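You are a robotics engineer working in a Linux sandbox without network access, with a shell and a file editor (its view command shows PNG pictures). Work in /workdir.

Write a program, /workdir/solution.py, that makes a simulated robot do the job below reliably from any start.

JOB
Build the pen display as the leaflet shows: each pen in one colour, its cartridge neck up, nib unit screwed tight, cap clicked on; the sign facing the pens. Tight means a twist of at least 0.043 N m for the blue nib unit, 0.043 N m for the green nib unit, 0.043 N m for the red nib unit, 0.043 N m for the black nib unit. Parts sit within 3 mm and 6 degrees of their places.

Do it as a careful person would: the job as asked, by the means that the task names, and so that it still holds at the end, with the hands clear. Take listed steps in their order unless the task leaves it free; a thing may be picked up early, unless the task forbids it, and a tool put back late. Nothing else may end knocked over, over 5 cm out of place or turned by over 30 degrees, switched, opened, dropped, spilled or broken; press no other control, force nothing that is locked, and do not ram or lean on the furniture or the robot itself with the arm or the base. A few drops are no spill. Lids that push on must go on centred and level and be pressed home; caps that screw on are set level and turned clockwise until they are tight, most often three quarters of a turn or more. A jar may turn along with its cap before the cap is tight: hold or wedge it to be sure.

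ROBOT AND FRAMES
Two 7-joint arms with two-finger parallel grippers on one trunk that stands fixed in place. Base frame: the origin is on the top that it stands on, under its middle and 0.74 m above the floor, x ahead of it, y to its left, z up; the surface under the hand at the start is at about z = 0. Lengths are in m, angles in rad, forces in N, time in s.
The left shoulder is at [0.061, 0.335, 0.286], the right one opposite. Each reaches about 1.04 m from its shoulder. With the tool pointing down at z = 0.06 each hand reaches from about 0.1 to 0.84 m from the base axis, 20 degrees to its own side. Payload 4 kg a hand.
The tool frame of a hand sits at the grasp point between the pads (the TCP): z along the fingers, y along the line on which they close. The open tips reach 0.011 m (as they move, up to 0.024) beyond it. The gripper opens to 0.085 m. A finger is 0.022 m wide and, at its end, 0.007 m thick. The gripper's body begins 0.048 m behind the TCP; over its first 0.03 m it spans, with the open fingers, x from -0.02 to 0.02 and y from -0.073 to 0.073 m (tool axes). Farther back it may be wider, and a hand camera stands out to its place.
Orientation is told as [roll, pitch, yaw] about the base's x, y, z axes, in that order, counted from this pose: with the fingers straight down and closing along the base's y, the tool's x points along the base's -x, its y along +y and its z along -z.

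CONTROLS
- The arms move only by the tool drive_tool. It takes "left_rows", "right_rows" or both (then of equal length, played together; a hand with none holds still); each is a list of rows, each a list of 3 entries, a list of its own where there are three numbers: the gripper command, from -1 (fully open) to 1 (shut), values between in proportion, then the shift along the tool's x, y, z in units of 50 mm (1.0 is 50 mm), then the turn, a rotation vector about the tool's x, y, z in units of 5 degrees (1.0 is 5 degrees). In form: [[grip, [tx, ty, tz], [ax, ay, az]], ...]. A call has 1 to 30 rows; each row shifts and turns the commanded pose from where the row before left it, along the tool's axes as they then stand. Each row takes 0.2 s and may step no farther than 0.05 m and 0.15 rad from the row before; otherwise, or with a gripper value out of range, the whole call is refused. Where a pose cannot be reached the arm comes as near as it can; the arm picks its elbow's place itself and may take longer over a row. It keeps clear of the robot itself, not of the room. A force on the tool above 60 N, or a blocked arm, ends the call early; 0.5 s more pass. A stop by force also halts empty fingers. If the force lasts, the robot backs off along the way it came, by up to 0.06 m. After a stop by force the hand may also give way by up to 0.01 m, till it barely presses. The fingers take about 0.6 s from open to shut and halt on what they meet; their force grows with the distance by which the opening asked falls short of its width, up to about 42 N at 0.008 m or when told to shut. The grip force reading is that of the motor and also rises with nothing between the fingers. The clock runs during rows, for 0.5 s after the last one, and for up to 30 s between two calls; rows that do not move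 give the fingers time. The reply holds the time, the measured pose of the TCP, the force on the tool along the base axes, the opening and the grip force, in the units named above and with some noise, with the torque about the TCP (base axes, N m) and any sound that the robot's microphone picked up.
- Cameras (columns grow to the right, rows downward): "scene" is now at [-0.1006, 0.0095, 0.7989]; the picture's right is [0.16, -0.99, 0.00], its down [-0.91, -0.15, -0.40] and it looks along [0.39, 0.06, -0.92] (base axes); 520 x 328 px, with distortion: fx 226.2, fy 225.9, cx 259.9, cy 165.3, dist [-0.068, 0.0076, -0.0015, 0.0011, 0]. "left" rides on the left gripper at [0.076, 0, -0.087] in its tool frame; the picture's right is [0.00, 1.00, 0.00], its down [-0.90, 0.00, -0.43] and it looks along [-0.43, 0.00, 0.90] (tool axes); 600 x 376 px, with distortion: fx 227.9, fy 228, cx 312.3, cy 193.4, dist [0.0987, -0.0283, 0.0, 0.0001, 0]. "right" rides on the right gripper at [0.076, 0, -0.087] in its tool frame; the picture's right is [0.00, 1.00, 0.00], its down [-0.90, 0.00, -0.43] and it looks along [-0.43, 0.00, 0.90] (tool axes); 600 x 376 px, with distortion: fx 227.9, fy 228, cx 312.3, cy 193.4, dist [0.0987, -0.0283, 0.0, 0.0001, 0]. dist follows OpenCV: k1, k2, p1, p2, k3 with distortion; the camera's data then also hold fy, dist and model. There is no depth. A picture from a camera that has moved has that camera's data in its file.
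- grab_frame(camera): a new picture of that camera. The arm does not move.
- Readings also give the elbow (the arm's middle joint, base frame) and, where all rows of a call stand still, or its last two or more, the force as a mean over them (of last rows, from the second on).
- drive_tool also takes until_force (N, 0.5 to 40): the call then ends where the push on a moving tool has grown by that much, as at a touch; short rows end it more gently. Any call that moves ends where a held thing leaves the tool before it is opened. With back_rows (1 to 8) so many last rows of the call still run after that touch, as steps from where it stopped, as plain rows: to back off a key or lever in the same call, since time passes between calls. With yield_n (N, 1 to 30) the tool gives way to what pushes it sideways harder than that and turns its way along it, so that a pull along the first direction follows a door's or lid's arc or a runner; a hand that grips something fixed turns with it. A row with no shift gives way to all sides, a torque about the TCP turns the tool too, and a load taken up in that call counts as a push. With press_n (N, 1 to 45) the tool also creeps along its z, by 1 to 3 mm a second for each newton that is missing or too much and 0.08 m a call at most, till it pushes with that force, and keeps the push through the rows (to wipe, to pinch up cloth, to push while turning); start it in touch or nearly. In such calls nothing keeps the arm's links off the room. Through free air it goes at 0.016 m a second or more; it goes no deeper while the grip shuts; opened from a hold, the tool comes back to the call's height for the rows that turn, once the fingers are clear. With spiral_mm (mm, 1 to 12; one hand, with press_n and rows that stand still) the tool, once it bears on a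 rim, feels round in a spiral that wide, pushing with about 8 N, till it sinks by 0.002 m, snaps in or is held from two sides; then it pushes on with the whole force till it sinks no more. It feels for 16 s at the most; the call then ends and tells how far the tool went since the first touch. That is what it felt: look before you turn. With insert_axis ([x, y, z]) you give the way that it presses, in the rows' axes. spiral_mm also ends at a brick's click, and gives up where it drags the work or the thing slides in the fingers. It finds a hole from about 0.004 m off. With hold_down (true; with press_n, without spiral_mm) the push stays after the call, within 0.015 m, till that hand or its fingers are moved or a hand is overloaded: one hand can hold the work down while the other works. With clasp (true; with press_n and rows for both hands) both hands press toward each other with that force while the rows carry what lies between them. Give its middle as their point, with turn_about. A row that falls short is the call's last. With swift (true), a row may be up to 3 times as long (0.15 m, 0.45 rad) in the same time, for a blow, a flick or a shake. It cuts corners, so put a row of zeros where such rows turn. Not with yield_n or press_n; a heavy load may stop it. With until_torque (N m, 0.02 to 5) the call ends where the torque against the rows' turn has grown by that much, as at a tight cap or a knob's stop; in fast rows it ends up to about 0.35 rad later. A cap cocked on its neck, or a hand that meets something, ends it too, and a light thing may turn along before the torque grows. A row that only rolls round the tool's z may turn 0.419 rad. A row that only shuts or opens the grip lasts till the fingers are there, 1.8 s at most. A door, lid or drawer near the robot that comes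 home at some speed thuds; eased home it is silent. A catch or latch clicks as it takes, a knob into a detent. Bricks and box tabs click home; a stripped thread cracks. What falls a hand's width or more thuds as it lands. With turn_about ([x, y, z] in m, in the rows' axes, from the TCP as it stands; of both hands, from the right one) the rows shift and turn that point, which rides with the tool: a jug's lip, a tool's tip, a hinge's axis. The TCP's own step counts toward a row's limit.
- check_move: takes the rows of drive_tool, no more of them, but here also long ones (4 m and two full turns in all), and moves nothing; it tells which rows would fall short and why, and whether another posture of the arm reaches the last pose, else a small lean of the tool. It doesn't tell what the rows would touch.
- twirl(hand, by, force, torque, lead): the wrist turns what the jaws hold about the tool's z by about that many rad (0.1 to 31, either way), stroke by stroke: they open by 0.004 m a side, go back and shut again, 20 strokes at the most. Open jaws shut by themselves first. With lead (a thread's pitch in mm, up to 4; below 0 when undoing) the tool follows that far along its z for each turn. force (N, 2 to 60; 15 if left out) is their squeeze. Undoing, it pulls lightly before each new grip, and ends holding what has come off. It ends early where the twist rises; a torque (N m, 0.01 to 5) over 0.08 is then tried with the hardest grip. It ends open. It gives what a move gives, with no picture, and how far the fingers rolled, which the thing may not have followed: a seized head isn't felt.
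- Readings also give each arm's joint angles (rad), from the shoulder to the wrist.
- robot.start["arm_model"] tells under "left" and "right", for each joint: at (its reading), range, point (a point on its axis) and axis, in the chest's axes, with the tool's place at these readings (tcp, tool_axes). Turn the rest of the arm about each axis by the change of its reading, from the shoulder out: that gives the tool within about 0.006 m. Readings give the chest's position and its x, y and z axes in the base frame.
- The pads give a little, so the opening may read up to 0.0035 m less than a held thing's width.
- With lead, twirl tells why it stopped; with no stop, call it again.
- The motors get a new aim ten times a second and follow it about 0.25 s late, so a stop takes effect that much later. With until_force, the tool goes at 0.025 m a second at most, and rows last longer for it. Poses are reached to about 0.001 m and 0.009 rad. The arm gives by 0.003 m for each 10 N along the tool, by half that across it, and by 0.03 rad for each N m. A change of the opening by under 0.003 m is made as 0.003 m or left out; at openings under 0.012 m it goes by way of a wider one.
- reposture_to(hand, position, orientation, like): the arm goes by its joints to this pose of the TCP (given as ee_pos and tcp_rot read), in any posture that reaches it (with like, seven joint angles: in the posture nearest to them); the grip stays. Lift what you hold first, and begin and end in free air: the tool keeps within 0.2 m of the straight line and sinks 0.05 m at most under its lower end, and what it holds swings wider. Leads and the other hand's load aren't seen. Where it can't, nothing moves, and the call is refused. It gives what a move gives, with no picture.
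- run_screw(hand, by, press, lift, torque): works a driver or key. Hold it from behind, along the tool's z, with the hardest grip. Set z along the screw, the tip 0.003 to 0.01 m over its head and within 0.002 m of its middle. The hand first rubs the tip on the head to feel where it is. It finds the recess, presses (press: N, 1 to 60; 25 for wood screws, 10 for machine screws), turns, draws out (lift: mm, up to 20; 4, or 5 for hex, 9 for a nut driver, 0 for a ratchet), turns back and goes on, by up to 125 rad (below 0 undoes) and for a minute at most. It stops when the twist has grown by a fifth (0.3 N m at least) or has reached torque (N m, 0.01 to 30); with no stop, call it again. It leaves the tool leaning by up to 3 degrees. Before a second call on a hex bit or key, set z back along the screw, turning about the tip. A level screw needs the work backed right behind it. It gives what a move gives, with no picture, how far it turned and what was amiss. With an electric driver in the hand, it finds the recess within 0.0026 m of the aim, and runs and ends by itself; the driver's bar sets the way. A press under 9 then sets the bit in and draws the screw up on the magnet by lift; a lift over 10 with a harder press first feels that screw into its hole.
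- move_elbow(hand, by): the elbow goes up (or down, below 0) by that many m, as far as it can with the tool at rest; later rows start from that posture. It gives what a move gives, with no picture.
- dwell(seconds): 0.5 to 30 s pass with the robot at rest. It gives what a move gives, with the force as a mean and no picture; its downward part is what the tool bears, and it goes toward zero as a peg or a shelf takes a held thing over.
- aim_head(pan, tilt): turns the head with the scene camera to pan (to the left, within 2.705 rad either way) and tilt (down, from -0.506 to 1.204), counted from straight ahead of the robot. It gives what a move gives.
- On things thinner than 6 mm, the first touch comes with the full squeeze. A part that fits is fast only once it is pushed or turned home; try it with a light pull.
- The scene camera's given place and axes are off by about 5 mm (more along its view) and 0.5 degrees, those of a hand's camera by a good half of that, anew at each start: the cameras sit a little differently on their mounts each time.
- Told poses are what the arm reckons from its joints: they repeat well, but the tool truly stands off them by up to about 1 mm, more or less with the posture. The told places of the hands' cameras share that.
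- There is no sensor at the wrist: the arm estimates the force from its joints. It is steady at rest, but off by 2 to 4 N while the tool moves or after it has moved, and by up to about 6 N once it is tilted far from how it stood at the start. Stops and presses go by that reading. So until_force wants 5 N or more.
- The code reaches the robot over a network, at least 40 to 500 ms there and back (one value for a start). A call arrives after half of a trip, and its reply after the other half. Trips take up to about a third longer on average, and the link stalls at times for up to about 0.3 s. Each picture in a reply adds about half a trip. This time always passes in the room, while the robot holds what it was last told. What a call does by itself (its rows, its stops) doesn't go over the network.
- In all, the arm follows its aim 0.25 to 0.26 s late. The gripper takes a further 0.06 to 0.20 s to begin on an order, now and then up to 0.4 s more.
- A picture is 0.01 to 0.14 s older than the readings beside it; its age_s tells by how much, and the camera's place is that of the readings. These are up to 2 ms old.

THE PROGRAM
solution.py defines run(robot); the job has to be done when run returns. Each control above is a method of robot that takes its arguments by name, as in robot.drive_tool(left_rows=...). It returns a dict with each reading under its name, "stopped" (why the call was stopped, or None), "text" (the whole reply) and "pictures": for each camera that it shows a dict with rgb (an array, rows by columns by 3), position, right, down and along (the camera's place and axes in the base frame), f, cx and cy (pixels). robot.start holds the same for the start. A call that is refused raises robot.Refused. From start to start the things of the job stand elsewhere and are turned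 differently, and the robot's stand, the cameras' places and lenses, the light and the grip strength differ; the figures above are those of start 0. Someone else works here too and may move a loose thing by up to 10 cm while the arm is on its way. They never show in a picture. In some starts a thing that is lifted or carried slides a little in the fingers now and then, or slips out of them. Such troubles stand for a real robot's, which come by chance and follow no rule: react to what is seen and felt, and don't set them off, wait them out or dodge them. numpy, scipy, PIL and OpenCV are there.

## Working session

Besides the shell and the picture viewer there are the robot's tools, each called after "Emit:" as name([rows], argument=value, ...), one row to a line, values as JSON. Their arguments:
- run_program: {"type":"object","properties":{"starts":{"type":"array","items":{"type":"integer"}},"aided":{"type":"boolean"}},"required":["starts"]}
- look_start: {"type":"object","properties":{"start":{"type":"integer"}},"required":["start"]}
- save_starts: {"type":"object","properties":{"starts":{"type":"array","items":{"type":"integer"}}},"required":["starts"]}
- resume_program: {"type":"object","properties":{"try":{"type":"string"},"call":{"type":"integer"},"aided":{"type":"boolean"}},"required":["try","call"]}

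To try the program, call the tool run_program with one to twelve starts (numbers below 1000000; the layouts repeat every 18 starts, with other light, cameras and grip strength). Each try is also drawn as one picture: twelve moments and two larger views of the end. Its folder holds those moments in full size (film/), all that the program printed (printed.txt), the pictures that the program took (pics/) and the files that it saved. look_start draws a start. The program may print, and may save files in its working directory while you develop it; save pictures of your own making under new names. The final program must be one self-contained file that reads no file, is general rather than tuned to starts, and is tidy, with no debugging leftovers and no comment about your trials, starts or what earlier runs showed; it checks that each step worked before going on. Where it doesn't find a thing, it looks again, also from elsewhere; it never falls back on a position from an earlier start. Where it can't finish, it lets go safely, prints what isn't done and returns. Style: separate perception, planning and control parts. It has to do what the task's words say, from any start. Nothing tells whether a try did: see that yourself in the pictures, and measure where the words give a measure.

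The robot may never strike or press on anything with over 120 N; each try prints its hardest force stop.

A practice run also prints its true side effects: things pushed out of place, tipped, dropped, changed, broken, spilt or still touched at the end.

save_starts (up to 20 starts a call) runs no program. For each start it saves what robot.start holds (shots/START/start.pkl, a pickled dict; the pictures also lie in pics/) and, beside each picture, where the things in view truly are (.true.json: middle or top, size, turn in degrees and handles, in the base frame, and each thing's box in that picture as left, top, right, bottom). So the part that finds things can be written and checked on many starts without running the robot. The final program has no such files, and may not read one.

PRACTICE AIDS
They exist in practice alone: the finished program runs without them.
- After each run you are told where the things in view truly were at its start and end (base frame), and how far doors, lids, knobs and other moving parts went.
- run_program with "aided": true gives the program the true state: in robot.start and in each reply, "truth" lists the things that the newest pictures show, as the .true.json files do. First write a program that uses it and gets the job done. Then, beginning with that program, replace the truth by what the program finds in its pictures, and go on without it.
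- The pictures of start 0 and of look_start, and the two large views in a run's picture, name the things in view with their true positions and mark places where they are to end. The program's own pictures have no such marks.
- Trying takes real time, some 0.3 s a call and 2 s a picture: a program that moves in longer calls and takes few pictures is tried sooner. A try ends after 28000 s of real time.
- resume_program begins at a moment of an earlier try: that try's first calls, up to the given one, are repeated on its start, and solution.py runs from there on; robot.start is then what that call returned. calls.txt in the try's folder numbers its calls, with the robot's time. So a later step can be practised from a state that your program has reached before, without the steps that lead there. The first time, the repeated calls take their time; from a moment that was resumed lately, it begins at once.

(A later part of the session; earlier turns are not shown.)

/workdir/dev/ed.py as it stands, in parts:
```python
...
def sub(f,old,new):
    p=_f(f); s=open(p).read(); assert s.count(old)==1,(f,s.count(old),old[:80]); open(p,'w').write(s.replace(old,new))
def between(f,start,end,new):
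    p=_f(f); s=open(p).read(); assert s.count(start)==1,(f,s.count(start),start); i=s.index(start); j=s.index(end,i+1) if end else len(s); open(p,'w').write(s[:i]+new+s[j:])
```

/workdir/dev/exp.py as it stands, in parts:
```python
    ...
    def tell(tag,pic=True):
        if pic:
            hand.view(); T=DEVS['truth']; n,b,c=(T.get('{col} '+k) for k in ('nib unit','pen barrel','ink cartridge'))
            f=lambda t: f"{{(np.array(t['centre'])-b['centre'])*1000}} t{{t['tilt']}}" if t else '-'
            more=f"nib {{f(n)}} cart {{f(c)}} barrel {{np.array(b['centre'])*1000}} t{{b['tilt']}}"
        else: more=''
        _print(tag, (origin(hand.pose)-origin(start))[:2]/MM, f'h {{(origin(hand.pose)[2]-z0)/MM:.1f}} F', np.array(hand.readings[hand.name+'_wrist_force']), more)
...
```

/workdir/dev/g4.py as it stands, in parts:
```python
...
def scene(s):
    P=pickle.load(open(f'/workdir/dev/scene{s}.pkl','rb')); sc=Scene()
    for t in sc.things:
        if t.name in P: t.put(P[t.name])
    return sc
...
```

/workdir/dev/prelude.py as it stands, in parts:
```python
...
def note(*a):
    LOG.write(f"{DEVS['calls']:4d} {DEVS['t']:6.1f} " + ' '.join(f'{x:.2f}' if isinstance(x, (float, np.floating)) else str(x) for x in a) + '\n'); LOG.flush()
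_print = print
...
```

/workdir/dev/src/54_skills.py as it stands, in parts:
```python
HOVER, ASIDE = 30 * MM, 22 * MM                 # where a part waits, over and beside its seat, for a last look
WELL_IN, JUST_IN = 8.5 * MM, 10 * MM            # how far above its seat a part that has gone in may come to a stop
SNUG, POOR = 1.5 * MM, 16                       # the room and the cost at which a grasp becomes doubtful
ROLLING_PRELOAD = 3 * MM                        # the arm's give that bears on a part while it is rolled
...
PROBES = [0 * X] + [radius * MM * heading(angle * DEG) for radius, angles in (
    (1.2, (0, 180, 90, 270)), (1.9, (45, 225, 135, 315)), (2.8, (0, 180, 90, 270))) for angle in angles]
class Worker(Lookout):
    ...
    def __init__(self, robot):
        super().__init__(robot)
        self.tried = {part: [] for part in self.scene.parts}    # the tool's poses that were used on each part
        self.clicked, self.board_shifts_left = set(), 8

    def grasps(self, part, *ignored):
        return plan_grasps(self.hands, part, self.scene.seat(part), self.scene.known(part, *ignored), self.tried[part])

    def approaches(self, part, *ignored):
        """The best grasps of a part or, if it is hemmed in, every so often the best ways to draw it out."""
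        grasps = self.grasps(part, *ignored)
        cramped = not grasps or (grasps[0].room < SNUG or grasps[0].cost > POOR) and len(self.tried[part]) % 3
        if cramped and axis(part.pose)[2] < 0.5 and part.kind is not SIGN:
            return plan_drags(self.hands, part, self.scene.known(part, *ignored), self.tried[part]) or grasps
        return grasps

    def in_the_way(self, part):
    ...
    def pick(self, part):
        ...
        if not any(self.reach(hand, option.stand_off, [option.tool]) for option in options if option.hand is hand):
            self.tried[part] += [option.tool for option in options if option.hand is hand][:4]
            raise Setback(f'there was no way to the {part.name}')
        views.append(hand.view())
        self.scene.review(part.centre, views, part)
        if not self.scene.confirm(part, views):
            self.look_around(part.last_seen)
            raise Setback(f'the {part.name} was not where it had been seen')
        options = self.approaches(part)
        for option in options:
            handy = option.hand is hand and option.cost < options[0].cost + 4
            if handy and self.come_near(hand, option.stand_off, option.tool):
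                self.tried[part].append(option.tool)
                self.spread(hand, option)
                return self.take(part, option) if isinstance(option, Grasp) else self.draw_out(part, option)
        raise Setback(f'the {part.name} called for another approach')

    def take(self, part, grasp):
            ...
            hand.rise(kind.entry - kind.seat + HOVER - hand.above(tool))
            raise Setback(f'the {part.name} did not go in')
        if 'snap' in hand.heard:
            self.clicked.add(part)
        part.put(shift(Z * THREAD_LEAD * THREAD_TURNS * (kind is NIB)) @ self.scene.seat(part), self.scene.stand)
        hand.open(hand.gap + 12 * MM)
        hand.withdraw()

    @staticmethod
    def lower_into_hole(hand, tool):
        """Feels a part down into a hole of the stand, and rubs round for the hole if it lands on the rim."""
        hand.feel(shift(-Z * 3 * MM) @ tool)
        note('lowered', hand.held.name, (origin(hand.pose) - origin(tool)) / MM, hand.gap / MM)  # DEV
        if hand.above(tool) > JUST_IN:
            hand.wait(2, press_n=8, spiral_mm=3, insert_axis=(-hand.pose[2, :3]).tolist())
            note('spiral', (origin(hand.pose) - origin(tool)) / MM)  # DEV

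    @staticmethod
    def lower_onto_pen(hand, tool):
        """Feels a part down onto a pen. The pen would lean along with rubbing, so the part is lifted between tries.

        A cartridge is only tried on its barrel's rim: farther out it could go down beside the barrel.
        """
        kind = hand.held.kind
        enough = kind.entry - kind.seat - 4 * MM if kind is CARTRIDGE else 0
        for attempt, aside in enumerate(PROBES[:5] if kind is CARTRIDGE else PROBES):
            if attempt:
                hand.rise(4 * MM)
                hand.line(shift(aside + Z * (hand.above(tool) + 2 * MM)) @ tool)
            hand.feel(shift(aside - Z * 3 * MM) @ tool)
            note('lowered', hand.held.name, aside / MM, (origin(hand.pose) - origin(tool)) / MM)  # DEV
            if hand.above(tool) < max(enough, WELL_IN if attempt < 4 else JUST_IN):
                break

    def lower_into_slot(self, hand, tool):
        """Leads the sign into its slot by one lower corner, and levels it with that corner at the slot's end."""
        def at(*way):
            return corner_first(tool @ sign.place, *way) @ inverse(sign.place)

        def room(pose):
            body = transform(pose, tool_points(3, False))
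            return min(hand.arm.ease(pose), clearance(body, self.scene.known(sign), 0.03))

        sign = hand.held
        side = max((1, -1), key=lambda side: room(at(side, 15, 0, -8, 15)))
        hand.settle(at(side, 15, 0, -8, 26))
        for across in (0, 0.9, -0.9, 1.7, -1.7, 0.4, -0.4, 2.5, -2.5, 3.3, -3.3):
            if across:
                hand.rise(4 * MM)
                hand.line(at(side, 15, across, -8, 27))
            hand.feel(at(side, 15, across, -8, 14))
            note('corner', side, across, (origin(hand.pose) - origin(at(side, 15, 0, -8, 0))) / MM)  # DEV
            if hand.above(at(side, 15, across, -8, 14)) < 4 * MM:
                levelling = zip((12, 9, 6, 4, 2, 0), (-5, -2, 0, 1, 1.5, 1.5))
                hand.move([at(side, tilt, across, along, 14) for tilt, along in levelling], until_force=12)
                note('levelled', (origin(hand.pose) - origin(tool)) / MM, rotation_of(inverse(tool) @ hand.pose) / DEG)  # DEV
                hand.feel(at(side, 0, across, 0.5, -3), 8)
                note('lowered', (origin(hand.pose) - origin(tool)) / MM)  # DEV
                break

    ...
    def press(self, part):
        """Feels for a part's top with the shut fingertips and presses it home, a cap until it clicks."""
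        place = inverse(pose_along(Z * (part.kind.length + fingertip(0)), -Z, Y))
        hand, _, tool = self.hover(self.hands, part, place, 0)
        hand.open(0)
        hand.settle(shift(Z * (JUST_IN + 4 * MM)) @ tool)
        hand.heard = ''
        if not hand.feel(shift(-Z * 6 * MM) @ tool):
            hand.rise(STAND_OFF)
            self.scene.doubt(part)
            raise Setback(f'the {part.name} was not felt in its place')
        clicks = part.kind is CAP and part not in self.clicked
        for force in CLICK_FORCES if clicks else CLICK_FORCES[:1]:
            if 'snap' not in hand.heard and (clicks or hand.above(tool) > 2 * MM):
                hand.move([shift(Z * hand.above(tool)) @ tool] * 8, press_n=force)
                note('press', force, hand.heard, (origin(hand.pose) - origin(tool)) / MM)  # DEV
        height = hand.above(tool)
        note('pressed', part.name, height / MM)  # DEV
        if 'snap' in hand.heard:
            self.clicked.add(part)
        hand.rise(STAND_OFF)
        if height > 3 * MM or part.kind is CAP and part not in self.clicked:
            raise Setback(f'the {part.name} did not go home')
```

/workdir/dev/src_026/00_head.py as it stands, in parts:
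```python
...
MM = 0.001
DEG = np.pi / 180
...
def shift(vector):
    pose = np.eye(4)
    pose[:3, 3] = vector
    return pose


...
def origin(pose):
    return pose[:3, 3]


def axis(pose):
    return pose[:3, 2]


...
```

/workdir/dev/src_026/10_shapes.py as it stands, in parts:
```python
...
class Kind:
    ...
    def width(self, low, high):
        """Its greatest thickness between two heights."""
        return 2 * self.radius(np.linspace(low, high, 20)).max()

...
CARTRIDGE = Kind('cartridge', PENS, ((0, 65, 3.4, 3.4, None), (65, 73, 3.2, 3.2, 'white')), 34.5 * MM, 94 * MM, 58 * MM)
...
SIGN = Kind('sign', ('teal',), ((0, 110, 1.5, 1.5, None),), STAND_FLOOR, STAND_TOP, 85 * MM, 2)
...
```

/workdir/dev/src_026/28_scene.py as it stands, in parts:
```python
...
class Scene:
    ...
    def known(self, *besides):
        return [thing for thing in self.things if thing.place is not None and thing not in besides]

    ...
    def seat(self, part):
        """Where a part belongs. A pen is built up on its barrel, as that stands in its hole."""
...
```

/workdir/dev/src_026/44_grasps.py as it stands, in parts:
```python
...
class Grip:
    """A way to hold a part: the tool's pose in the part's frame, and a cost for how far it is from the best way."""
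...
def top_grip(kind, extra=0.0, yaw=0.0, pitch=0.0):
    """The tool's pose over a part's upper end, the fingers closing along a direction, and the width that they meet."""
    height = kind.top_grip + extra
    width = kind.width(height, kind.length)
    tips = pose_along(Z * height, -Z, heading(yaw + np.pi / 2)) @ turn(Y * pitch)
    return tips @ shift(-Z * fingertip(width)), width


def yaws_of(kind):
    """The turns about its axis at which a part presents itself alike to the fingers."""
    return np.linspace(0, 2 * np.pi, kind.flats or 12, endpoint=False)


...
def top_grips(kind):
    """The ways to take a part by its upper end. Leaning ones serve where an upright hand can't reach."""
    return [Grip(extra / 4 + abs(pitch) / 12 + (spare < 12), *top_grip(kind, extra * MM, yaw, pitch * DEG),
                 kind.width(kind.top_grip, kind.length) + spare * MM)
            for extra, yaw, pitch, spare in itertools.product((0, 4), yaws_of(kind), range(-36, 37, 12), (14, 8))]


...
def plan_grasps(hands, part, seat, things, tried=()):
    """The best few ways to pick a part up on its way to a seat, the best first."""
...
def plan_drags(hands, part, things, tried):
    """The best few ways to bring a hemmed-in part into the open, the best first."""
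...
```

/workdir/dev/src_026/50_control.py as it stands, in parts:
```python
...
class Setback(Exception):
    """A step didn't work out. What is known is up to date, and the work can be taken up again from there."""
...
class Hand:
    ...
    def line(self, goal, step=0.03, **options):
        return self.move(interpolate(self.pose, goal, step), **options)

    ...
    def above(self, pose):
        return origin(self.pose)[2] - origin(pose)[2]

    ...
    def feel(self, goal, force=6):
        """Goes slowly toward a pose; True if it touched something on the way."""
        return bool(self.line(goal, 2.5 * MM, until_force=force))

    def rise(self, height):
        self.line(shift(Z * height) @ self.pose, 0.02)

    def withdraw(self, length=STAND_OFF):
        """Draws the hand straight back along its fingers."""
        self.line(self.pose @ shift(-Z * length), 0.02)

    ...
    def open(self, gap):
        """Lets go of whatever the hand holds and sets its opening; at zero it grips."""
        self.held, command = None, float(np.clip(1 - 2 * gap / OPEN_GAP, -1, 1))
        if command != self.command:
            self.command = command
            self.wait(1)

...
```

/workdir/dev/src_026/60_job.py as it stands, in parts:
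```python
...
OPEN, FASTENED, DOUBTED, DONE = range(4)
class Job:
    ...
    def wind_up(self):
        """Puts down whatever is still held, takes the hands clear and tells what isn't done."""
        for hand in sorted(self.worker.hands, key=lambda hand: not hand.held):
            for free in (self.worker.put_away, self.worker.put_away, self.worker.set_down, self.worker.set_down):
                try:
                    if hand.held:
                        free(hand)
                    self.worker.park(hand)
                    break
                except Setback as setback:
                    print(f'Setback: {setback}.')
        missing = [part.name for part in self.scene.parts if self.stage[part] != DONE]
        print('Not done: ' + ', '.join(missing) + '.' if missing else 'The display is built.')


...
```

```bash
cd /workdir && sed -n 95,252p dev/src/10_shapes.py; grep -h "lowered .*nib" runs/02[456]_*/log.txt | head -100 | cut -c1-110
```

```text
    def clearance(self, points):
        """A lower bound on each point's distance from the shape, negative inside."""
        heights = points @ self.normals.T - self.offsets
        return np.maximum.reduceat(heights, self.firsts, axis=1).min(1)

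    def cast(self, eye, points, margin=0.0):
        """What the rays from the eye through the points meet first: its material, and the share of the way to it."""
        rate = (points - eye) @ self.normals.T
        crossing = (self.offsets + margin - self.normals @ eye) / np.where(rate == 0, 1e-12, rate)
        enter = np.maximum.reduceat(np.where(rate < 0, crossing, 0), self.firsts, axis=1)
        leave = np.minimum.reduceat(np.where(rate >= 0, crossing, np.inf), self.firsts, axis=1)
        enter = np.c_[np.where(enter < leave, enter, np.inf), np.full(len(points), 1e6)]
        return self.materials[enter.argmin(1)], enter.min(1)

    def edges(self):
        """Points along the marks, or else along all edges: each with its direction and its faces' normals."""
        if self.marks:
            lines = [(a, b, Z, -Z) for mark in self.marks for a, b in zip(mark, np.roll(mark, -1, axis=0))]
        else:
            lines = [edge for piece in self.pieces for edge in piece.edges()]
        samples = [(a + share * (b - a), unit(b - a), first, second) for a, b, first, second in lines
                   for share in midpoints(np.linalg.norm(b - a), self.spacing)]
        return np.array(samples).transpose(1, 0, 2)

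    def outline(self, eye, pixel):
        """The edges seen from the eye: points, directions across them, and the materials behind and ahead."""
        points, along, first, second = self.edges
        rays = points - eye
        across = unit(np.cross(rays, along))
        if self.marks:
            return points, across, np.full(len(points), self.materials[0]), np.full(len(points), '')
        facing = np.array([np.sum(normal * rays, axis=1) < 0 for normal in (first, second)])
        sharp = np.sum(first * second, axis=1) < 0.7
        keep = (facing[0] != facing[1]) | (facing[0] & sharp)
        points, across = points[keep], across[keep]
        seen = self.cast(eye, points, -0.3 * MM)[1] > 1 - 0.5 * MM / np.linalg.norm(points - eye, axis=1)
        behind, ahead = (self.cast(eye, points + side * pixel * across)[0] for side in (-1, 1))
        flip = behind == ''
        across[flip] *= -1
        behind, ahead = np.where(flip, ahead, behind), np.where(flip, behind, ahead)
        keep = seen & (behind != ahead)
        return points[keep], across[keep], behind[keep], ahead[keep]

    @functools.cache
    def hull(self, step):
        """Points along all edges and across all faces, for collision checks."""
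        points = []
        for piece in self.pieces:
            for (a, b, c, d), _ in piece.faces():
                u = np.linspace(0, 1, 2 + int(np.linalg.norm(b - a) / step))[:, None, None]
                v = np.linspace(0, 1, 2 + int(np.linalg.norm(d - a) / step))[None, :, None]
                points.append(((a + u * (b - a)) * (1 - v) + (d + u * (c - d)) * v).reshape(-1, 3))
        points = np.vstack(points)
        points = points[np.unique(np.round(points / (step / 3)), axis=0, return_index=True)[1]]
        return points[self.clearance(points) > -0.5 * MM]


# The robot.
OPEN_GAP = 0.0853
CAMERA_IN_TOOL = pose_along([0.076, 0, -0.087], [-0.43, 0, 0.903], Y)


def fingertip(gap):
    """How far the fingertips reach beyond the TCP at an opening."""
    return 0.011 + np.sqrt(0.0575 ** 2 - (gap / 2 - 0.0057) ** 2) - 0.044


@functools.cache
def gripper(gap_mm):
    """The palm, the fingers and their links at an opening, in the tool's frame."""
    pad, tip = gap_mm / 2, fingertip(gap_mm * MM) / MM
    knuckle = (63 + 0.11 * gap_mm, -63 - 0.26 * gap_mm)
    links = ((11, [(pad, tip), (pad + 7.5, tip), (pad + 7.5, tip - 38), (pad, tip - 38)]),
             (12, [(pad + 3, tip - 6), (pad + 12.5, tip - 6), (pad + 31, tip - 47), (pad + 3, tip - 50)]),
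             (19, [(pad + 1, tip - 39), (pad + 14, tip - 39), (21, -84), (7, -84)]),
             (15, [(pad + 19, tip - 51), (pad + 31, tip - 47), knuckle, (30, -90)]))
    pieces = [extruded(width, [(side * y, z) for y, z in outline]) for width, outline in links for side in (1, -1)]
    return Shape(pieces + [extruded(14, [(-20, -50), (20, -50), (42, -82), (42, -105), (-42, -105), (-42, -82)])])


WRIST = Shape([lathe(-310, -100, 40, 40, 'white', 12), box((35, 102), (-15, 15), (-130, -84), 'black'),
               box((-56, -28), (-20, 20), (-125, -85), 'black'), box((35, 82), (-47, 47), (-165, -135), 'white')])
CAMERA_CORNERS = np.vstack([piece.corners for piece in WRIST.pieces[1::2]])
LIMB, COLUMN = Shape([lathe(0, 420, 50, 50, 'white', 12)]), Shape([lathe(0, 700, 58, 58, 'white', 12)])
MAST = Shape([Piece(polygon(60, 0, 12) * MM, polygon(40, 800, 12) * MM - 0.1 * X, 'black')])

# The stand, and the places on it that the leaflet gives to each colour.
PENS = ('blue', 'green', 'red', 'black')
INKS = ('purple', 'orange')
STAND_TOP, STAND_FLOOR = 30 * MM, 8 * MM
PEN_HOLES = {colour: np.array([x, -30, 0]) * MM for colour, x in zip(PENS, (-72, -24, 24, 72))}
INK_WELLS = {colour: np.array([x, 27, 0]) * MM for colour, x in zip(INKS, (-85, 85))}
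SIGN_SLOT = np.array([0, 35, 0]) * MM

STAND = Shape([box((-120, 120), (-60, 60), (0, 30), 'white')], spacing=3 * MM, marks=[
    rectangle(-120, 120, -60, 60, 30) * MM, rectangle(-46, 46, -2.1, 2.1, 30)[::-1] * MM + SIGN_SLOT,
    *(polygon(9, 30, 6)[::-1] * MM + hole for hole in PEN_HOLES.values()),
    *(polygon(18, 30)[::-1] * MM + well for well in INK_WELLS.values())])

# The rack of the barrels, cartridges and sign; the peg board of the other parts; the tray and the propped leaflet.
BOARD_TOP, RACK_TOP, RACK_FLOOR, PEG_WIDTH = 12 * MM, 24 * MM, 6 * MM, 10.4 * MM
ROWS = [[np.array([x, y, 0]) * MM for x in (-75, -25, 25, 75)] for y in (0, -52)]
RACK_SLOT = np.array([0, 58, 0]) * MM
RACK = Shape([box((-105, 105), (-80, 80), (0, 24), 'wood')], [rectangle(-105, 105, -80, 80, 24) * MM], 4 * MM)
BOARD = Shape([box((-105, 105), (-80, 80), (0, 12), 'wood')]
              + [lathe(12, 24, 5.2, 5.2, 'wood', 12).moved(shift(place)) for row in ROWS for place in row],
              [rectangle(-105, 105, -80, 80, 12) * MM], 4 * MM)
TRAY = Shape([Piece(bevelled(146, 111, 10, 0) * MM, bevelled(152, 117, 10, 44) * MM, 'grey'),
              Piece(rectangle(-135, 135, -100, 100, 44) * MM, rectangle(-80, 80, -45, 45, 115) * MM, 'grey')],
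             [rectangle(-152, 152, -117, 117, 44) * MM, rectangle(-145, 145, -110, 110, 44)[::-1] * MM], 5 * MM)
LEANING = shift([0, -0.0965, 0.003]) @ turn(X * 54 * DEG)
LEAFLET = Shape([extruded(210, [(-97, 0), (97, 0), (95, 266), (-97, 3)], 'white')], spacing=5 * MM, marks=[
    transform(LEANING, rectangle(-210, 210, 0, 325, 0) * MM),
    transform(LEANING, rectangle(31, 177, 12, 77, 0)[::-1] * MM)])


@dataclass(frozen=True)
class Kind:
    """A kind of part. Its origin is the middle of its lower end; lengths in the profile are millimetres."""
    name: str
    colours: tuple
    profile: tuple      # sections from below: (from, to, lower radius, upper radius, material or None for its colour)
    seat: float         # the height of its lower end in the finished display
    entry: float        # the height at which its lower end meets what takes it
    top_grip: float     # how far above its lower end the fingertips are when it is held from above
    flats: int = 0      # how many flat sides it has, one of them toward +x; none if it is round

    @property
    def length(self):
        return self.profile[-1][1] * MM

    def radius(self, height):
        heights = np.ravel([(low, high - 1e-6) for low, high, *_ in self.profile]) * MM
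        return np.interp(height, heights, np.ravel([section[2:4] for section in self.profile]) * MM)

    def width(self, low, high):
        """Its greatest thickness between two heights."""
        return 2 * self.radius(np.linspace(low, high, 20)).max()

    @functools.cache
    def shape(self, colour):
        if self is SIGN:
            return Shape([box((-1.5, 1.3), (-45, 45), (0, 110), 'white'), box((1.3, 1.5), (-45, 45), (0, 110), colour)])
        return Shape([lathe(*size, material or colour, 24 if material or not self.flats else self.flats)
                      for *size, material in self.profile])


BARREL = Kind('barrel', PENS, ((0, 78, 8.5, 8.5, None), (78, 86, 6, 6, 'gold')), STAND_FLOOR, STAND_TOP, 56 * MM, 6)
CARTRIDGE = Kind('cartridge', PENS, ((0, 65, 3.4, 3.4, None), (65, 73, 3.2, 3.2, 'white')), 34.5 * MM, 94 * MM, 58 * MM)
NIB = Kind('nib unit', PENS, ((0, 3, 8.6, 8.6, 'gold'), (3, 14, 8.5, 8.5, None), (14, 24, 6.2, 6.2, None),
                              (24, 32, 6.2, 5.2, None), (32, 51, 3.6, 1, 'gold')), 86.5 * MM, 107.5 * MM, 18 * MM)
CAP = Kind('cap', PENS, ((0, 3, 8.7, 8.7, None), (3, 7, 9, 9, 'gold'), (7, 44, 8.8, 8.7, None),
                         (44, 47, 8.7, 6.5, None)), 100 * MM, 138 * MM, 25 * MM)
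BOTTLE = Kind('ink bottle', INKS, ((0, 13.5, 17, 17, None), (13.5, 30, 17.2, 17.2, 'white'), (30, 34, 17, 17, None),
                                   (34, 42, 17, 12, None), (42, 58.5, 13, 13, None)), STAND_FLOOR, STAND_TOP, 43 * MM)
SIGN = Kind('sign', ('teal',), ((0, 110, 1.5, 1.5, None),), STAND_FLOOR, STAND_TOP, 85 * MM, 2)
LEAFLET_STEPS = (BARREL, CARTRIDGE, NIB, CAP, BOTTLE, SIGN)
1333 2009.5 lowered red nib unit [0. 0. 0.] [0.32 0.02 7.61]
1411 2206.2 lowered green nib unit [0. 0. 0.] [-0.08 -0.08  7.54]
1515 2450.3 lowered blue nib unit [0. 0. 0.] [ 0.45 -0.59  5.91]
1689 2783.5 lowered black nib unit [0. 0. 0.] [-0.18 -0.22  6.18]
 576  939.6 lowered blue nib unit [0. 0. 0.] [ 0.14 -0.14  7.82]
 657 1153.7 lowered green nib unit [0. 0. 0.] [-0.2   0.09  5.71]
 735 1360.1 lowered black nib unit [0. 0. 0.] [0.44 0.22 8.87]
 738 1364.0 lowered black nib unit [1.2 0.  0. ] [ 0.84 -0.38  7.17]
 840 1620.4 lowered red nib unit [0. 0. 0.] [ 0.59 -0.6   5.92]
 574  855.6 lowered green nib unit [0. 0. 0.] [-0.02 -0.05  5.48]
 698 1128.7 lowered blue nib unit [0. 0. 0.] [ 0.18 -0.87  7.63]
 806 1379.5 lowered black nib unit [0. 0. 0.] [-0.16 -0.21  5.36]
 890 1603.0 lowered red nib unit [0. 0. 0.] [ 0.58 -0.74  5.44]
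 657 1138.5 lowered blue nib unit [0. 0. 0.] [0.3  0.33 4.99]
 736 1363.6 lowered black nib unit [0. 0. 0.] [ 0.42 -0.25 10.41]
 739 1368.4 lowered black nib unit [1.2 0.  0. ] [ 1.52 -0.45  5.11]
 821 1598.8 lowered red nib unit [0. 0. 0.] [ 0.18 -0.77  7.53]
 940 1904.0 lowered green nib unit [0. 0. 0.] [0.91 0.09 5.59]
 556  755.7 lowered red nib unit [0. 0. 0.] [0.16 0.42 7.3 ]
 637  953.2 lowered green nib unit [0. 0. 0.] [-0.1  -0.14  9.07]
 640  956.3 lowered green nib unit [1.2 0.  0. ] [ 1.4  -0.04  7.27]
 749 1191.3 lowered blue nib unit [0. 0. 0.] [ 0.72 -0.38  6.57]
 845 1409.4 lowered black nib unit [0. 0. 0.] [0.68 0.19 6.35]
 531  815.2 lowered black nib unit [0. 0. 0.] [ 0.84 -0.3   5.89]
 636 1071.2 lowered red nib unit [0. 0. 0.] [ 0.08 -1.01  6.1 ]
 751 1332.8 lowered blue nib unit [0. 0. 0.] [0.5  0.59 6.66]
 900 1712.2 lowered green nib unit [0. 0. 0.] [-0.02 -0.97  5.63]
 679 1058.6 lowered blue nib unit [0. 0. 0.] [ 0.09 -0.71  6.5 ]
 759 1270.5 lowered black nib unit [0. 0. 0.] [ 0.78 -0.55  4.72]
 966 1718.1 lowered red nib unit [0. 0. 0.] [-0.01 -0.58  6.8 ]
1103 2007.7 lowered green nib unit [0. 0. 0.] [-0.01 -0.51  4.65]
 553  781.4 lowered blue nib unit [0. 0. 0.] [-0.06 -0.65  6.16]
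 638  990.8 lowered red nib unit [0. 0. 0.] [ 0.61 -0.37  5.46]
 721 1196.2 lowered green nib unit [0. 0. 0.] [-0.02 -0.9   6.14]
 836 1446.2 lowered black nib unit [0. 0. 0.] [ 0.78 -0.62  5.84]
 619  865.0 lowered blue nib unit [0. 0. 0.] [-0.24 -0.73  6.32]
 761 1163.0 lowered red nib unit [0. 0. 0.] [-0.05  0.38  6.16]
 981 1649.5 lowered green nib unit [0. 0. 0.] [ 0.36 -0.24  6.49]
 536  745.1 lowered green nib unit [0. 0. 0.] [ 0.47 -0.49  6.94]
 642  981.8 lowered black nib unit [0. 0. 0.] [ 0.23 -0.92  6.31]
 722 1175.7 lowered red nib unit [0. 0. 0.] [ 0.71 -0.63  6.75]
 805 1375.9 lowered blue nib unit [0. 0. 0.] [ 1.05 -0.15  5.88]
 587  874.5 lowered blue nib unit [0. 0. 0.] [-0.09 -0.41  5.09]
 670 1084.1 lowered red nib unit [0. 0. 0.] [ 0.09 -0.51  7.53]
 751 1305.3 lowered black nib unit [0. 0. 0.] [ 1.47 -0.3   5.25]
 870 1578.2 lowered green nib unit [0. 0. 0.] [ 0.47 -0.55  5.26]
 964 1716.4 lowered green nib unit [0. 0. 0.] [-0.4   0.21  5.95]
 568  814.8 lowered red nib unit [0. 0. 0.] [ 0.24 -0.38  5.64]
 648 1017.1 lowered green nib unit [0. 0. 0.] [ 0.44 -0.    6.12]
 751 1259.9 lowered blue nib unit [0. 0. 0.] [0.01 0.02 6.21]
 916 1583.1 lowered black nib unit [0. 0. 0.] [ 0.47 -0.65  5.87]
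 585  824.2 lowered black nib unit [0. 0. 0.] [ 1.22  0.85 11.51]
 588  827.8 lowered black nib unit [1.2 0.  0. ] [0.92 0.65 6.91]
 668 1032.6 lowered red nib unit [0. 0. 0.] [ 0.15 -0.84  6.44]
 774 1259.7 lowered green nib unit [0. 0. 0.] [ 0.22 -0.88  6.33]
 856 1453.7 lowered blue nib unit [0. 0. 0.] [-0.46 -0.75  7.02]
 611  893.7 lowered blue nib unit [0. 0. 0.] [ 0.57 -0.95  6.02]
 713 1131.3 lowered black nib unit [0. 0. 0.] [ 0.52 -0.01  6.35]
 855 1428.8 lowered red nib unit [0. 0. 0.] [ 0.77 -0.22  6.08]
1020 1767.1 lowered green nib unit [0. 0. 0.] [ 0.11 -0.22  7.53]
 563  859.5 lowered blue nib unit [0. 0. 0.] [ 0.75 -0.64  6.83]
 645 1063.8 lowered red nib unit [0. 0. 0.] [-0.14  0.15  5.75]
 726 1267.7 lowered black nib unit [0. 0. 0.] [-0.15  0.23  5.84]
 844 1537.9 lowered green nib unit [0. 0. 0.] [0.5  0.21 8.88]
 847 1541.1 lowered green nib unit [1.2 0.  0. ] [1.1  0.51 8.68]
 850 1544.4 lowered green nib unit [-1.2  0.   0. ] [-1.6  -0.19  8.78]
 853 1547.5 lowered green nib unit [0.  1.2 0. ] [ 0.9   2.01 11.78]
 856 1551.3 lowered green nib unit [-0.  -1.2  0. ] [ 0.4  -1.79  7.18]
 542  927.9 lowered green nib unit [0. 0. 0.] [ 0.43 -0.32  5.32]
 625 1158.9 lowered blue nib unit [0. 0. 0.] [0.09 0.43 5.71]
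 732 1427.5 lowered black nib unit [0. 0. 0.] [ 0.39 -0.86  5.66]
 813 1648.5 lowered red nib unit [0. 0. 0.] [ 0.67 -0.82  5.04]
 548  839.8 lowered red nib unit [0. 0. 0.] [ 1.29 -0.49  6.23]
 628 1049.6 lowered black nib unit [0. 0. 0.] [ 0.68 -0.56  5.62]
 735 1300.2 lowered green nib unit [0. 0. 0.] [-0.02 -0.74  5.87]
 852 1554.8 lowered blue nib unit [0. 0. 0.] [ 0.01 -1.36  5.43]
 542  761.7 lowered green nib unit [0. 0. 0.] [-0.1   0.1   7.48]
 669 1035.7 lowered blue nib unit [0. 0. 0.] [0.43 0.81 9.86]
 672 1039.3 lowered blue nib unit [1.2 0.  0. ] [ 1.63  0.21 10.16]
 675 1042.8 lowered blue nib unit [-1.2  0.   0. ] [-0.87  0.11  6.66]
 776 1278.6 lowered red nib unit [0. 0. 0.] [-0.03 -0.48  8.24]
 938 1603.7 lowered black nib unit [0. 0. 0.] [-0.38 -0.01  6.72]
 595  948.3 lowered black nib unit [0. 0. 0.] [0.53 0.17 7.31]
 714 1232.3 lowered red nib unit [0. 0. 0.] [-0.29  0.18  5.57]
 809 1475.2 lowered green nib unit [0. 0. 0.] [0.73 0.02 8.64]
 812 1479.0 lowered green nib unit [1.2 0.  0. ] [0.93 0.82 7.04]
 890 1690.3 lowered blue nib unit [0. 0. 0.] [ 0.42 -0.45 10.53]
 893 1694.3 lowered blue nib unit [1.2 0.  0. ] [ 2.12 -0.65  7.33]
 544  922.4 lowered black nib unit [0. 0. 0.] [-0.01 -0.04  5.97]
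 627 1150.0 lowered green nib unit [0. 0. 0.] [ 1.   -0.17  7.43]
 705 1367.8 lowered blue nib unit [0. 0. 0.] [-0.66  0.68  5.88]
 787 1607.5 lowered red nib unit [0. 0. 0.] [-0.05  0.5   5.56]
 610  880.4 lowered red nib unit [0. 0. 0.] [-0.11 -0.46  5.78]
 706 1104.8 lowered blue nib unit [0. 0. 0.] [0.57 0.01 7.71]
 788 1305.8 lowered green nib unit [0. 0. 0.] [-0.03 -0.03 10.91]
 791 1309.2 lowered green nib unit [1.2 0.  0. ] [ 1.87 -0.43 10.71]
 794 1312.6 lowered green nib unit [-1.2  0.   0. ] [-0.63 -0.23 10.71]
 797 1316.4 lowered green nib unit [0.  1.2 0. ] [0.97 0.97 7.51]
 913 1576.1 lowered black nib unit [0. 0. 0.] [-0.17 -0.17  5.1 ]
1010 1716.8 lowered black nib unit [0. 0. 0.] [ 0.14 -0.56  6.43]
```

```bash
cd /workdir && grep -h "lowered .* cap" runs/02[0-6]_*/log.txt | sed 's/.*cap //' | tr -d '[]' | awk '{printf "%s,%s:%.1f ", $1,$2,$6} END{print ""}' | sed 's/0\.,0\.://g' | fold -w 200; echo; grep -h "lowered .* cartridge" runs/02[4-6]_*/log.txt | sed 's/.*cartridge //' | tr -d '[]' | awk '{printf "%s,%s:%.1f ", $1,$2,$6} END{print ""}' | sed 's/0\.,0\.://g' | fold -w 200; ls runs | tail -30
```

```text
19.0 1.2,0.:2.8 15.8 1.2,0.:-0.4 0.4 0.6 2.2 1.7 1.4 2.1 3.5 2.6 1.8 3.0 1.7 18.5 1.2,0.:2.2 1.4 1.7 18.1 1.2,0.:1.3 1.8 17.6 1.2,0.:1.1 1.7 17.7 1.2,0.:0.4 1.0 0.6 1.4 1.1 14.3 1.2,0.:-2.0 17.2 1.2,0
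.:0.8 0.6 2.6 19.7 1.2,0.:3.0 2.7 2.4 2.1 1.4 17.9 1.2,0.:1.4 15.1 1.2,0.:-1.4 2.2 2.0 1.3 1.5 1.2 1.4 1.6 1.8 2.0 2.5 2.6 2.3 1.1 1.1 -1.6 17.0 1.2,0.:1.0 -0.9 1.3 1.1 2.5 0.7 17.1 1.2,0.:0.2 0.8 0.3
 2.4 2.5 2.7 2.7 1.3 1.6 0.2 1.7 1.4 1.6 0.1 1.4 2.6 1.8 18.0 1.2,0.:18.3 -1.2,0.:17.9 0.,1.2:1.4 18.2 1.2,0.:1.5 2.6 0.2 1.3 0.6 1.1 2.4 1.5 1.6 2.1 2.3 2.9 2.7 1.5 1.2 1.8 1.2 0.2 1.0 0.4 0.5 -0.4 1
.8 1.6 1.2 2.5 2.0 19.4 1.2,0.:2.7 18.7 1.2,0.:19.0 -1.2,0.:19.2 0.,1.2:2.7 1.1 -0.2 17.6 1.2,0.:17.6 -1.2,0.:0.9 18.2 1.2,0.:1.4 17.8 1.2,0.:1.5 1.4 1.4 1.5 2.7 2.5 18.9 1.2,0.:2.5 2.2 16.5 1.2,0.:-0
.1 16.0 1.2,0.:0.1 0.4 15.9 1.2,0.:-0.1 10.4 1.2,0.:2.3 1.3 1.2 2.4 2.2 0.4 1.2 0.8 2.0 1.2 8.9 1.2,0.:0.9 1.4 2.3 2.0 1.9 1.1 1.1 0.7 17.1 1.2,0.:0.5 17.0 1.2,0.:0.9 1.1 1.4 1.5 1.7 0.6 1.8 1.9 -1.8 
1.1 0.6 17.9 1.2,0.:2.2 2.0 1.0 0.9 1.4 1.2 0.6 17.2 1.2,0.:17.5 -1.2,0.:17.5 0.,1.2:0.8 1.3 17.4 1.2,0.:1.4 1.7 1.3 1.6 1.5 1.6 9.5 1.2,0.:1.6 1.1 0.7 0.7 0.4 0.8 0.8 16.1 1.2,0.:-0.6 16.4 1.2,0.:-0.
0 0.3 0.4 2.0 17.6 1.2,0.:17.2 -1.2,0.:17.5 0.,1.2:17.7 -0.,-1.2:0.9 -0.4 1.7 2.2 18.4 1.2,0.:2.4 1.8 -0.1 10.1 1.2,0.:1.3 18.4 1.2,0.:1.6 1.4 -0.4 -0.2 0.2 15.8 1.2,0.:16.7 -1.2,0.:15.9 0.,1.2:16.5 -
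0.,-1.2:-0.2 -0.2 2.3 0.5 0.2 -1.3 15.1 1.2,0.:15.0 -1.2,0.:14.9 0.,1.2:-1.7 0.9 17.0 1.2,0.:0.5 0.5 0.5 1.7 0.9 

2.5 3.9 0.6 2.3 4.6 3.9 4.9 59.7 1.2,0.:59.6 -1.2,0.:59.8 0.,1.2:1.3 1.9 2.2 2.9 2.0 3.0 1.3 0.7 60.2 1.2,0.:60.0 -1.2,0.:60.0 0.,1.2:60.1 -0.,-1.2:60.0 1.34,1.34:60.2 -1.34,-1.34:59.7 -1.34,1.34:59.9
 1.34,-1.34:59.8 2.8,0.:59.4 -2.8,0.:59.9 0.,2.8:51.9 -0.,-2.8:52.0 2.7 1.5 1.3 -0.6 2.4 4.5 2.6 3.0 1.8 2.6 2.3 1.1 0.8 2.7 -0.1 1.0 59.5 1.2,0.:2.2 3.2 1.6 2.6 0.4 1.1 2.9 0.7 2.1 1.9 3.2 5.4 1.1 0.
8 2.2 0.5 4.6 3.8 2.6 2.6 3.4 4.5 4.1 5.5 -0.5 1.6 1.3 1.9 1.1 2.6 0.5 2.4 0.3 2.2 1.2 1.0 1.1 2.0 3.3 1.0 1.0 4.0 2.1 2.0 1.8 2.1 0.4 -0.4 3.2 2.7 4.5 3.8 0.4 1.4 60.3 1.2,0.:60.2 -1.2,0.:60.3 0.,1.2
:60.2 -0.,-1.2:60.0 1.34,1.34:59.8 -1.34,-1.34:60.0 -1.34,1.34:60.4 1.34,-1.34:60.1 2.8,0.:51.0 -2.8,0.:51.9 0.,2.8:6.9 1.1 1.7 1.9 1.6 2.5 -0.5 1.2 58.8 1.2,0.:59.1 -1.2,0.:0.9 2.9 2.6 59.3 1.2,0.:2.
5 1.9 1.6 1.4 2.0 2.0 -1.0 0.9 2.4 1.4 1.4 1.9 0.2 58.8 1.2,0.:59.5 -1.2,0.:0.5 1.4 58.3 1.2,0.:-0.9 1.4 0.2 0.7 2.8 2.0 2.2 2.4 3.1 2.8 2.6 3.4 60.2 1.2,0.:60.5 -1.2,0.:60.3 0.,1.2:52.2 -0.1 2.3 1.7 
2.5 -0.1 -0.8 -0.7 -1.4 -0.2 1.8 2.7 0.9 -0.6 -0.2 -0.8 58.7 1.2,0.:0.4 3.0 3.2 1.7 3.2 
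024_start124
024_start125
025_start109
025_start110
025_start123
025_start125
025_start130
025_start133
025_start134
025_start137
025_start138
025_start140
025_start142
025_start144
026_start145
026_start147
026_start148
026_start149
026_start150
026_start153
026_start154
026_start156
026_start157
026_start158
026_start161
026_start163
027_start154
028_start154
029_start147
030_start145
```

```bash
cd /workdir && cat dev/ed.py && cat > /tmp/e.py <<'EOF'
exec(open('/workdir/dev/ed.py').read())
sub('54_skills', """WELL_IN, JUST_IN = 8.5 * MM, 10 * MM            # how far above its seat a part that has gone in may come to a stop
""", """WELL_IN, JUST_IN = 6.9 * MM, 10 * MM            # how far above its seat a part that has gone in may come to a stop
""")
between('54_skills', "    @staticmethod\n    def lower_onto_pen", "    def lower_into_slot", '''    @staticmethod
    def lower_onto_pen(hand, tool):
        """Feels a part down onto a pen, spot by spot until it goes in, or else where it went deepest.

        The pen would lean along with rubbing, so the part is lifted between tries. A cartridge is only tried on
        its barrel's rim: farther out it could go down beside the barrel.
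        """
        def goes_in(aside):
            if heights:
                hand.rise(4 * MM)
                hand.line(shift(aside + Z * (hand.above(tool) + 2 * MM)) @ tool)
            hand.feel(shift(aside - Z * 3 * MM) @ tool)
            note('lowered', hand.held.name, aside / MM, (origin(hand.pose) - origin(tool)) / MM)  # DEV
            heights.append(hand.above(tool))
            return heights[-1] < enough

        kind, heights = hand.held.kind, []
        spots, enough = (PROBES[:5], kind.entry - kind.seat - 4 * MM) if kind is CARTRIDGE else (PROBES, WELL_IN)
        if not any(map(goes_in, spots)) and min(heights) < JUST_IN:
            goes_in(spots[np.argmin(heights)])

''')
# 1: wavering between the hands
sub('54_skills', """        self.clicked, self.board_shifts_left = set(), 8
""", """        self.disputed = set()                                   # the parts for which a look has called for other hands
        self.clicked, self.board_shifts_left = set(), 8
""")
sub('54_skills', '''    def grasps(self, part, *ignored):
        return plan_grasps(self.hands, part, self.scene.seat(part), self.scene.known(part, *ignored), self.tried[part])

    def approaches(self, part, *ignored):
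        """The best grasps of a part or, if it is hemmed in, every so often the best ways to draw it out."""
        grasps = self.grasps(part, *ignored)
        cramped = not grasps or (grasps[0].room < SNUG or grasps[0].cost > POOR) and len(self.tried[part]) % 3
        if cramped and axis(part.pose)[2] < 0.5 and part.kind is not SIGN:
            return plan_drags(self.hands, part, self.scene.known(part, *ignored), self.tried[part]) or grasps
        return grasps
''', '''    def grasps(self, part, *ignored, hands=None):
        things = self.scene.known(part, *ignored)
        return plan_grasps(hands or self.hands, part, self.scene.seat(part), things, self.tried[part])

    def approaches(self, part, *ignored, hands=None):
        """The best grasps of a part or, if it is hemmed in, every so often the best ways to draw it out."""
        grasps = self.grasps(part, *ignored, hands=hands)
        cramped = not grasps or (grasps[0].room < SNUG or grasps[0].cost > POOR) and len(self.tried[part]) % 3
        if cramped and axis(part.pose)[2] < 0.5 and part.kind is not SIGN:
            return plan_drags(hands or self.hands, part, self.scene.known(part, *ignored), self.tried[part]) or grasps
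        return grasps
''')
sub('54_skills', '''        options = self.approaches(part)
        for option in options:
            handy = option.hand is hand and option.cost < options[0].cost + 4
''', '''        first, options = options[0], self.approaches(part, hands=[hand] if part in self.disputed else None)
        for option in options:
            handy = option.hand is hand and option.cost < options[0].cost + 4
''')
sub('54_skills', '''        raise Setback(f'the {part.name} called for another approach')
''', '''        self.tried[part].append(first.tool)
        self.disputed.add(part)
        raise Setback(f'the {part.name} called for another approach')
''')
sub('54_skills', "# the parts for which a look has called for other hands", "# parts for which the hand that comes next is to stay")
# 2
sub('54_skills', '''        if not hand.feel(shift(-Z * 6 * MM) @ tool):
''', '''        hand.feel(shift(-Z * 10 * MM) @ tool)
        if hand.above(tool) < -5 * MM:
''')
# 3
sub('44_grasps', '''    return [Grip(extra / 4 + abs(pitch) / 12 + (spare < 12), *top_grip(kind, extra * MM, yaw, pitch * DEG),
                 kind.width(kind.top_grip, kind.length) + spare * MM)
            for extra, yaw, pitch, spare in itertools.product((0, 4), yaws_of(kind), range(-36, 37, 12), (14, 8))]
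''', '''    spares = (30, 14) if kind is SIGN else (14, 8)
    return [Grip(extra / 4 + abs(pitch) / 12 + spares.index(spare), *top_grip(kind, extra * MM, yaw, pitch * DEG),
                 kind.width(kind.top_grip, kind.length) + spare * MM)
            for extra, yaw, pitch, spare in itertools.product((0, 4), yaws_of(kind), range(-36, 37, 12), spares)]
''')
# 4
sub('60_job', '''        missing = [part.name for part in self.scene.parts if self.stage[part] != DONE]
''', '''        missing = [part.name + ' (set in, but not checked)' * (self.stage[part] == FASTENED)
                   for part in self.scene.parts if self.stage[part] != DONE]
''')
EOF
python /tmp/e.py && cat dev/prelude.py | head -120; cat dev/build.py
```

```text
import glob as _g
def _f(f): return _g.glob('/workdir/dev/src/'+f.replace('.py','')+'*')[0]
def sub(f,old,new):
    p=_f(f); s=open(p).read(); assert s.count(old)==1,(f,s.count(old),old[:80]); open(p,'w').write(s.replace(old,new))
def between(f,start,end,new):
    p=_f(f); s=open(p).read(); assert s.count(start)==1,(f,s.count(start),start); i=s.index(start); j=s.index(end,i+1) if end else len(s); open(p,'w').write(s[:i]+new+s[j:])

# ---------------------------------------------------------------- development hooks
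import pickle, time, os, traceback
np.set_printoptions(suppress=True, precision=2, linewidth=200)
cv2.setNumThreads(1)
LOG = open('log.txt', 'w'); DEVS = dict(calls=0, t=0.0, truth={}, views=[], states={}, job=None, t0=time.time())
KN = {BARREL: 'pen barrel', CARTRIDGE: 'ink cartridge', NIB: 'nib unit', CAP: 'pen cap', BOTTLE: 'ink bottle'}
def note(*a):
    LOG.write(f"{DEVS['calls']:4d} {DEVS['t']:6.1f} " + ' '.join(f'{x:.2f}' if isinstance(x, (float, np.floating)) else str(x) for x in a) + '\n'); LOG.flush()
_print = print
def print(*a):
    note("PRINT", *a)
    if not a[0].startswith("Setback"): _print(*a)
def tname(p): return 'pen sign' if p.kind is SIGN else p.colour + ' ' + KN[p.kind]
def part_error(part, pose):
    t = DEVS['truth'].get(tname(part)); c = transform(pose, part.shape.centre)
    return f'at {c * 1000} tilt {angle_between(axis(pose), Z) / DEG:.0f}' + (f" err {(c - t['centre']) * 1000} tt {t['tilt']}" if t else '')
def place_change(a, b):
    return f'd{(origin(b) - origin(a)) / MM} r{rotation_of(b @ inverse(a)) / DEG}'
def note_reply(hand, control, reply):
    extra = [l for l in reply['text'].split('\n') if 'heard' in l or 'out of reach' in l]
    st = reply['stopped']
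    if extra or control in ('reposture_to', 'move_elbow') or (st and 'as much as was asked' not in st and 'twist' not in st):
        note('  !', hand.name, control, (st or '')[:160], [e[-110:] for e in extra], *([hand.joints, hand.other.joints] if 'reach' in str(extra) and control == 'drive_tool' else []))
def snapshot(job):
    sc = job.scene
    return dict(things={t.name: (t.place, getattr(t.carrier, 'name', None), t.last_seen) for t in sc.things},
                hands={h.name: (h.mount.correction, h.mount.calibrated, h.command, h.held and h.held.name) for h in job.worker.hands},
                stage={p.name: v for p, v in job.stage.items()}, tried={p.name: list(v) for p, v in job.worker.tried.items()}, clicked=[p.name for p in job.worker.clicked], delivered=[p.name for p in sc.delivered], home=job.worker.board_home, truth=dict(DEVS['truth']))
def restore(job, st):
    by = {t.name: t for t in job.scene.things}; by.update({h.name: h for h in job.worker.hands})
    for n, (place, carrier, seen) in st['things'].items():
        by[n].place, by[n].carrier, by[n].last_seen = place, by.get(carrier), seen
    for n, (c, cal, cmd, held) in st['hands'].items():
        h = by[n]; h.mount.correction, h.mount.calibrated, h.command, h.held = c, cal, cmd, by.get(held)
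    job.stage.update({by[n]: v for n, v in (st.get('stage') or {**dict.fromkeys(st['fastened'], FASTENED), **dict.fromkeys(st['done'], DONE)}).items()}); job.worker.tried.update({by[n]: v for n, v in st.get('tried', {}).items()}); DEVS['truth'].update(st['truth'])
    job.worker.unseen = []; job.worker.board_home = st.get('home', job.scene.board.pose)
    job.worker.clicked = {by[n] for n in st.get('clicked', ())}; job.scene.delivered = {by[n] for n in st.get('delivered', ())}
def dump():
    pickle.dump({k: DEVS[k] for k in ('views', 'states', 'model')}, open('state.pkl', 'wb'))
def checkpoint(job):
    DEVS['states'][DEVS['calls']] = snapshot(job); dump()
    if STOP and STOP(job): raise SystemExit
def resumed(job):
    DEVS['job'] = job
    if RESUME:
        restore(job, pickle.load(open(RESUME[0], 'rb'))['states'][RESUME[1]]); DEVS['calls'] = RESUME[1]
    return bool(RESUME)
class watched:
    def __init__(self, robot):
        self.robot, self.start, self.Refused = robot, dict(robot.start), robot.Refused
        if RESUME:
            m = pickle.load(open(RESUME[0], 'rb'))['model']
            for k in m: self.start.setdefault(k, m[k])
        DEVS['model'] = {k: v for k, v in self.start.items() if k not in ('pictures', 'truth')}
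    def __getattr__(self, name):
        def call(**k):
            r = getattr(self.robot, name)(**k); DEVS['calls'] += 1; DEVS['t'] = r.get('time_s', DEVS['t'])
            for t in r.get('truth', ()): DEVS['truth'][t['name']] = t
            if name == 'grab_frame':
                job = DEVS['job']; pic = {a: b for a, b in r['pictures'][k['camera']].items() if a != 'rgb'}
                DEVS['views'].append((DEVS['calls'], k['camera'], pic, {h.name: (h.pose, h.gap, h.joints) for h in job.worker.hands}, snapshot(job)))
            return r
        return call
_run = run
def run(robot):
    try: _run(robot)
    except SystemExit: pass
    except Exception: note(traceback.format_exc()); raise
    finally: dump(); note('real', time.time() - DEVS['t0'], 'cpu', time.process_time())
"""build.py final | dev [run call] [--stop expr]"""
import glob,sys
src=''.join(open(f).read() for f in sorted(glob.glob('/workdir/dev/src/*.py')))
a=sys.argv[1:]
if a[0]=='final':
    out=''.join(l for l in src.splitlines(True) if not l.rstrip().endswith('# DEV'))
else:
    stop='None'
    if '--stop' in a: i=a.index('--stop'); stop='lambda job: '+a[i+1]; a=a[:i]
    res=(glob.glob(f'/workdir/runs/{a[1]}*')[0]+'/state.pkl',int(a[2])) if len(a)>1 else None
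    out=src+f'\nRESUME={res!r}\nSTOP={stop}\n'+open('/workdir/dev/prelude.py').read()
compile(out,'solution.py','exec'); open('/workdir/solution.py','w').write(out); print(len(out.splitlines()),'lines')
```

```bash
cd /workdir && sed -i 's/hand.feel(shift(-Z \* 10 \* MM) @ tool)/hand.feel(shift(-Z * 8 * MM) @ tool)/' dev/src/54_skills.py && cat > dev/b2.txt <<'EOF'
tell('start')
tool=shift(Z*(z0-origin(start)[2])) @ start
hand.rise(4*MM); hand.line(shift(Z*(hand.above(tool)+2*MM)) @ tool)
w.lower_onto_pen(hand, tool); tell('lowered')
hand.open(hand.gap+12*MM); tell('open')
hand.withdraw(); tell('away')
_print(open('log.txt').read())
EOF
python dev/exp.py 026_start145 651 red dev/b2.txt
```

```text
2782 lines
```

Emit:
resume_program(try="026_start145", call=651, aided=true)

```text
start 145: the program ran to its end; ended at 1019 s after 22 calls; force stops 0; side effects: none; picture: runs/031_start145/film.png
truly, at the start (base frame, m): pen stand middle [0.198, 0.124, 0.015], turned 5.0 degrees; blue pen barrel middle [0.235, 0.305, 0.049], turned -90.0 degrees; green pen barrel middle [0.235, 0.405, 0.049], turned -90.0 degrees; red pen barrel middle [0.235, 0.255, 0.049], turned -90.0 degrees; red ink cartridge middle [0.183, 0.405, 0.043], turned -90.0 degrees; black pen barrel middle [0.235, 0.355, 0.049], turned -90.0 degrees; purple ink bottle middle [0.307, -0.211, 0.041], turned -153.0 degrees; orange ink bottle middle [0.357, -0.099, 0.016], turned 90.0 degrees; pen sign middle [0.293, 0.33, 0.061], turned -90.0 degrees; blue nib unit middle [0.317, -0.301, 0.018], turned 29.0 degrees; blue pen cap middle [0.191, -0.112, 0.021], turned 42.0 degrees; green nib unit middle [0.181, -0.258, 0.018], turned -128.0 degrees; green pen cap middle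 [0.159, -0.169, 0.021], turned 130.0 degrees; red nib unit middle [0.271, -0.063, 0.006], turned -127.0 degrees; red pen cap middle [0.275, -0.318, 0.017], turned -41.0 degrees; black nib unit middle [0.135, -0.266, 0.006], turned -161.0 degrees
truly, at the end (base frame, m): pen stand middle [0.198, 0.124, 0.015], turned 5.0 degrees; blue pen barrel middle [0.129, 0.088, 0.051], turned -115.0 degrees; blue ink cartridge middle [0.129, 0.089, 0.071], turned -115.0 degrees; green pen barrel middle [0.177, 0.092, 0.051], turned 126.0 degrees; green ink cartridge middle [0.177, 0.092, 0.071], turned -26.0 degrees; red pen barrel middle [0.224, 0.096, 0.051], turned -54.0 degrees; black pen barrel middle [0.272, 0.1, 0.051], turned -55.0 degrees; black ink cartridge middle [0.272, 0.1, 0.071], turned -25.0 degrees; purple ink bottle middle [0.307, -0.211, 0.041], turned -153.0 degrees; orange ink bottle middle [0.357, -0.099, 0.016], turned 90.0 degrees; pen sign middle [0.293, 0.33, 0.061], turned -90.0 degrees; blue nib unit middle [0.317, -0.301, 0.018], turned 29.0 degrees; blue pen cap middle [0.191, -0.112, 0.021], turned 42.0 degrees; green nib unit middle [0.181, -0.258, 0.018], turned -128.0 degrees; green pen cap middle [0.159, -0.169, 0.021], turned 130.0 degrees; red nib unit middle [0.224, 0.096, 0.118], turned 88.0 degrees
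start [0.  0.1] h 7.4 F [ 0.9 -1.2  1.6] nib - cart [ 0.  0. 20.] t1 barrel [225.  96.  51.] t0
lowered [0.2 1. ] h 5.7 F [ 1.  -1.4  2.2] nib - cart [ 0.  0. 20.] t1 barrel [224.  96.  51.] t1
open [0.2 1. ] h 5.7 F [ 1.  -1.4  1.4] nib - cart [ 0.  0. 20.] t0 barrel [224.  96.  51.] t0
away [-0.7  1.5] h 80.4 F [ 1.1 -2.1  1. ] nib - cart [ 0.  0. 20.] t0 barrel [224.  96.  51.] t0
 656 1000.2 lowered red nib unit [0. 0. 0.] [-0.3 -0.6  7.2]
 659 1003.8 lowered red nib unit [1.2 0.  0. ] [ 1.2 -0.1  7.4]
 662 1007.1 lowered red nib unit [-1.2  0.   0. ] [-1.8 -0.2 10.5]
 665 1011.1 lowered red nib unit [0.  1.2 0. ] [0.1 1.1 5.7]
```

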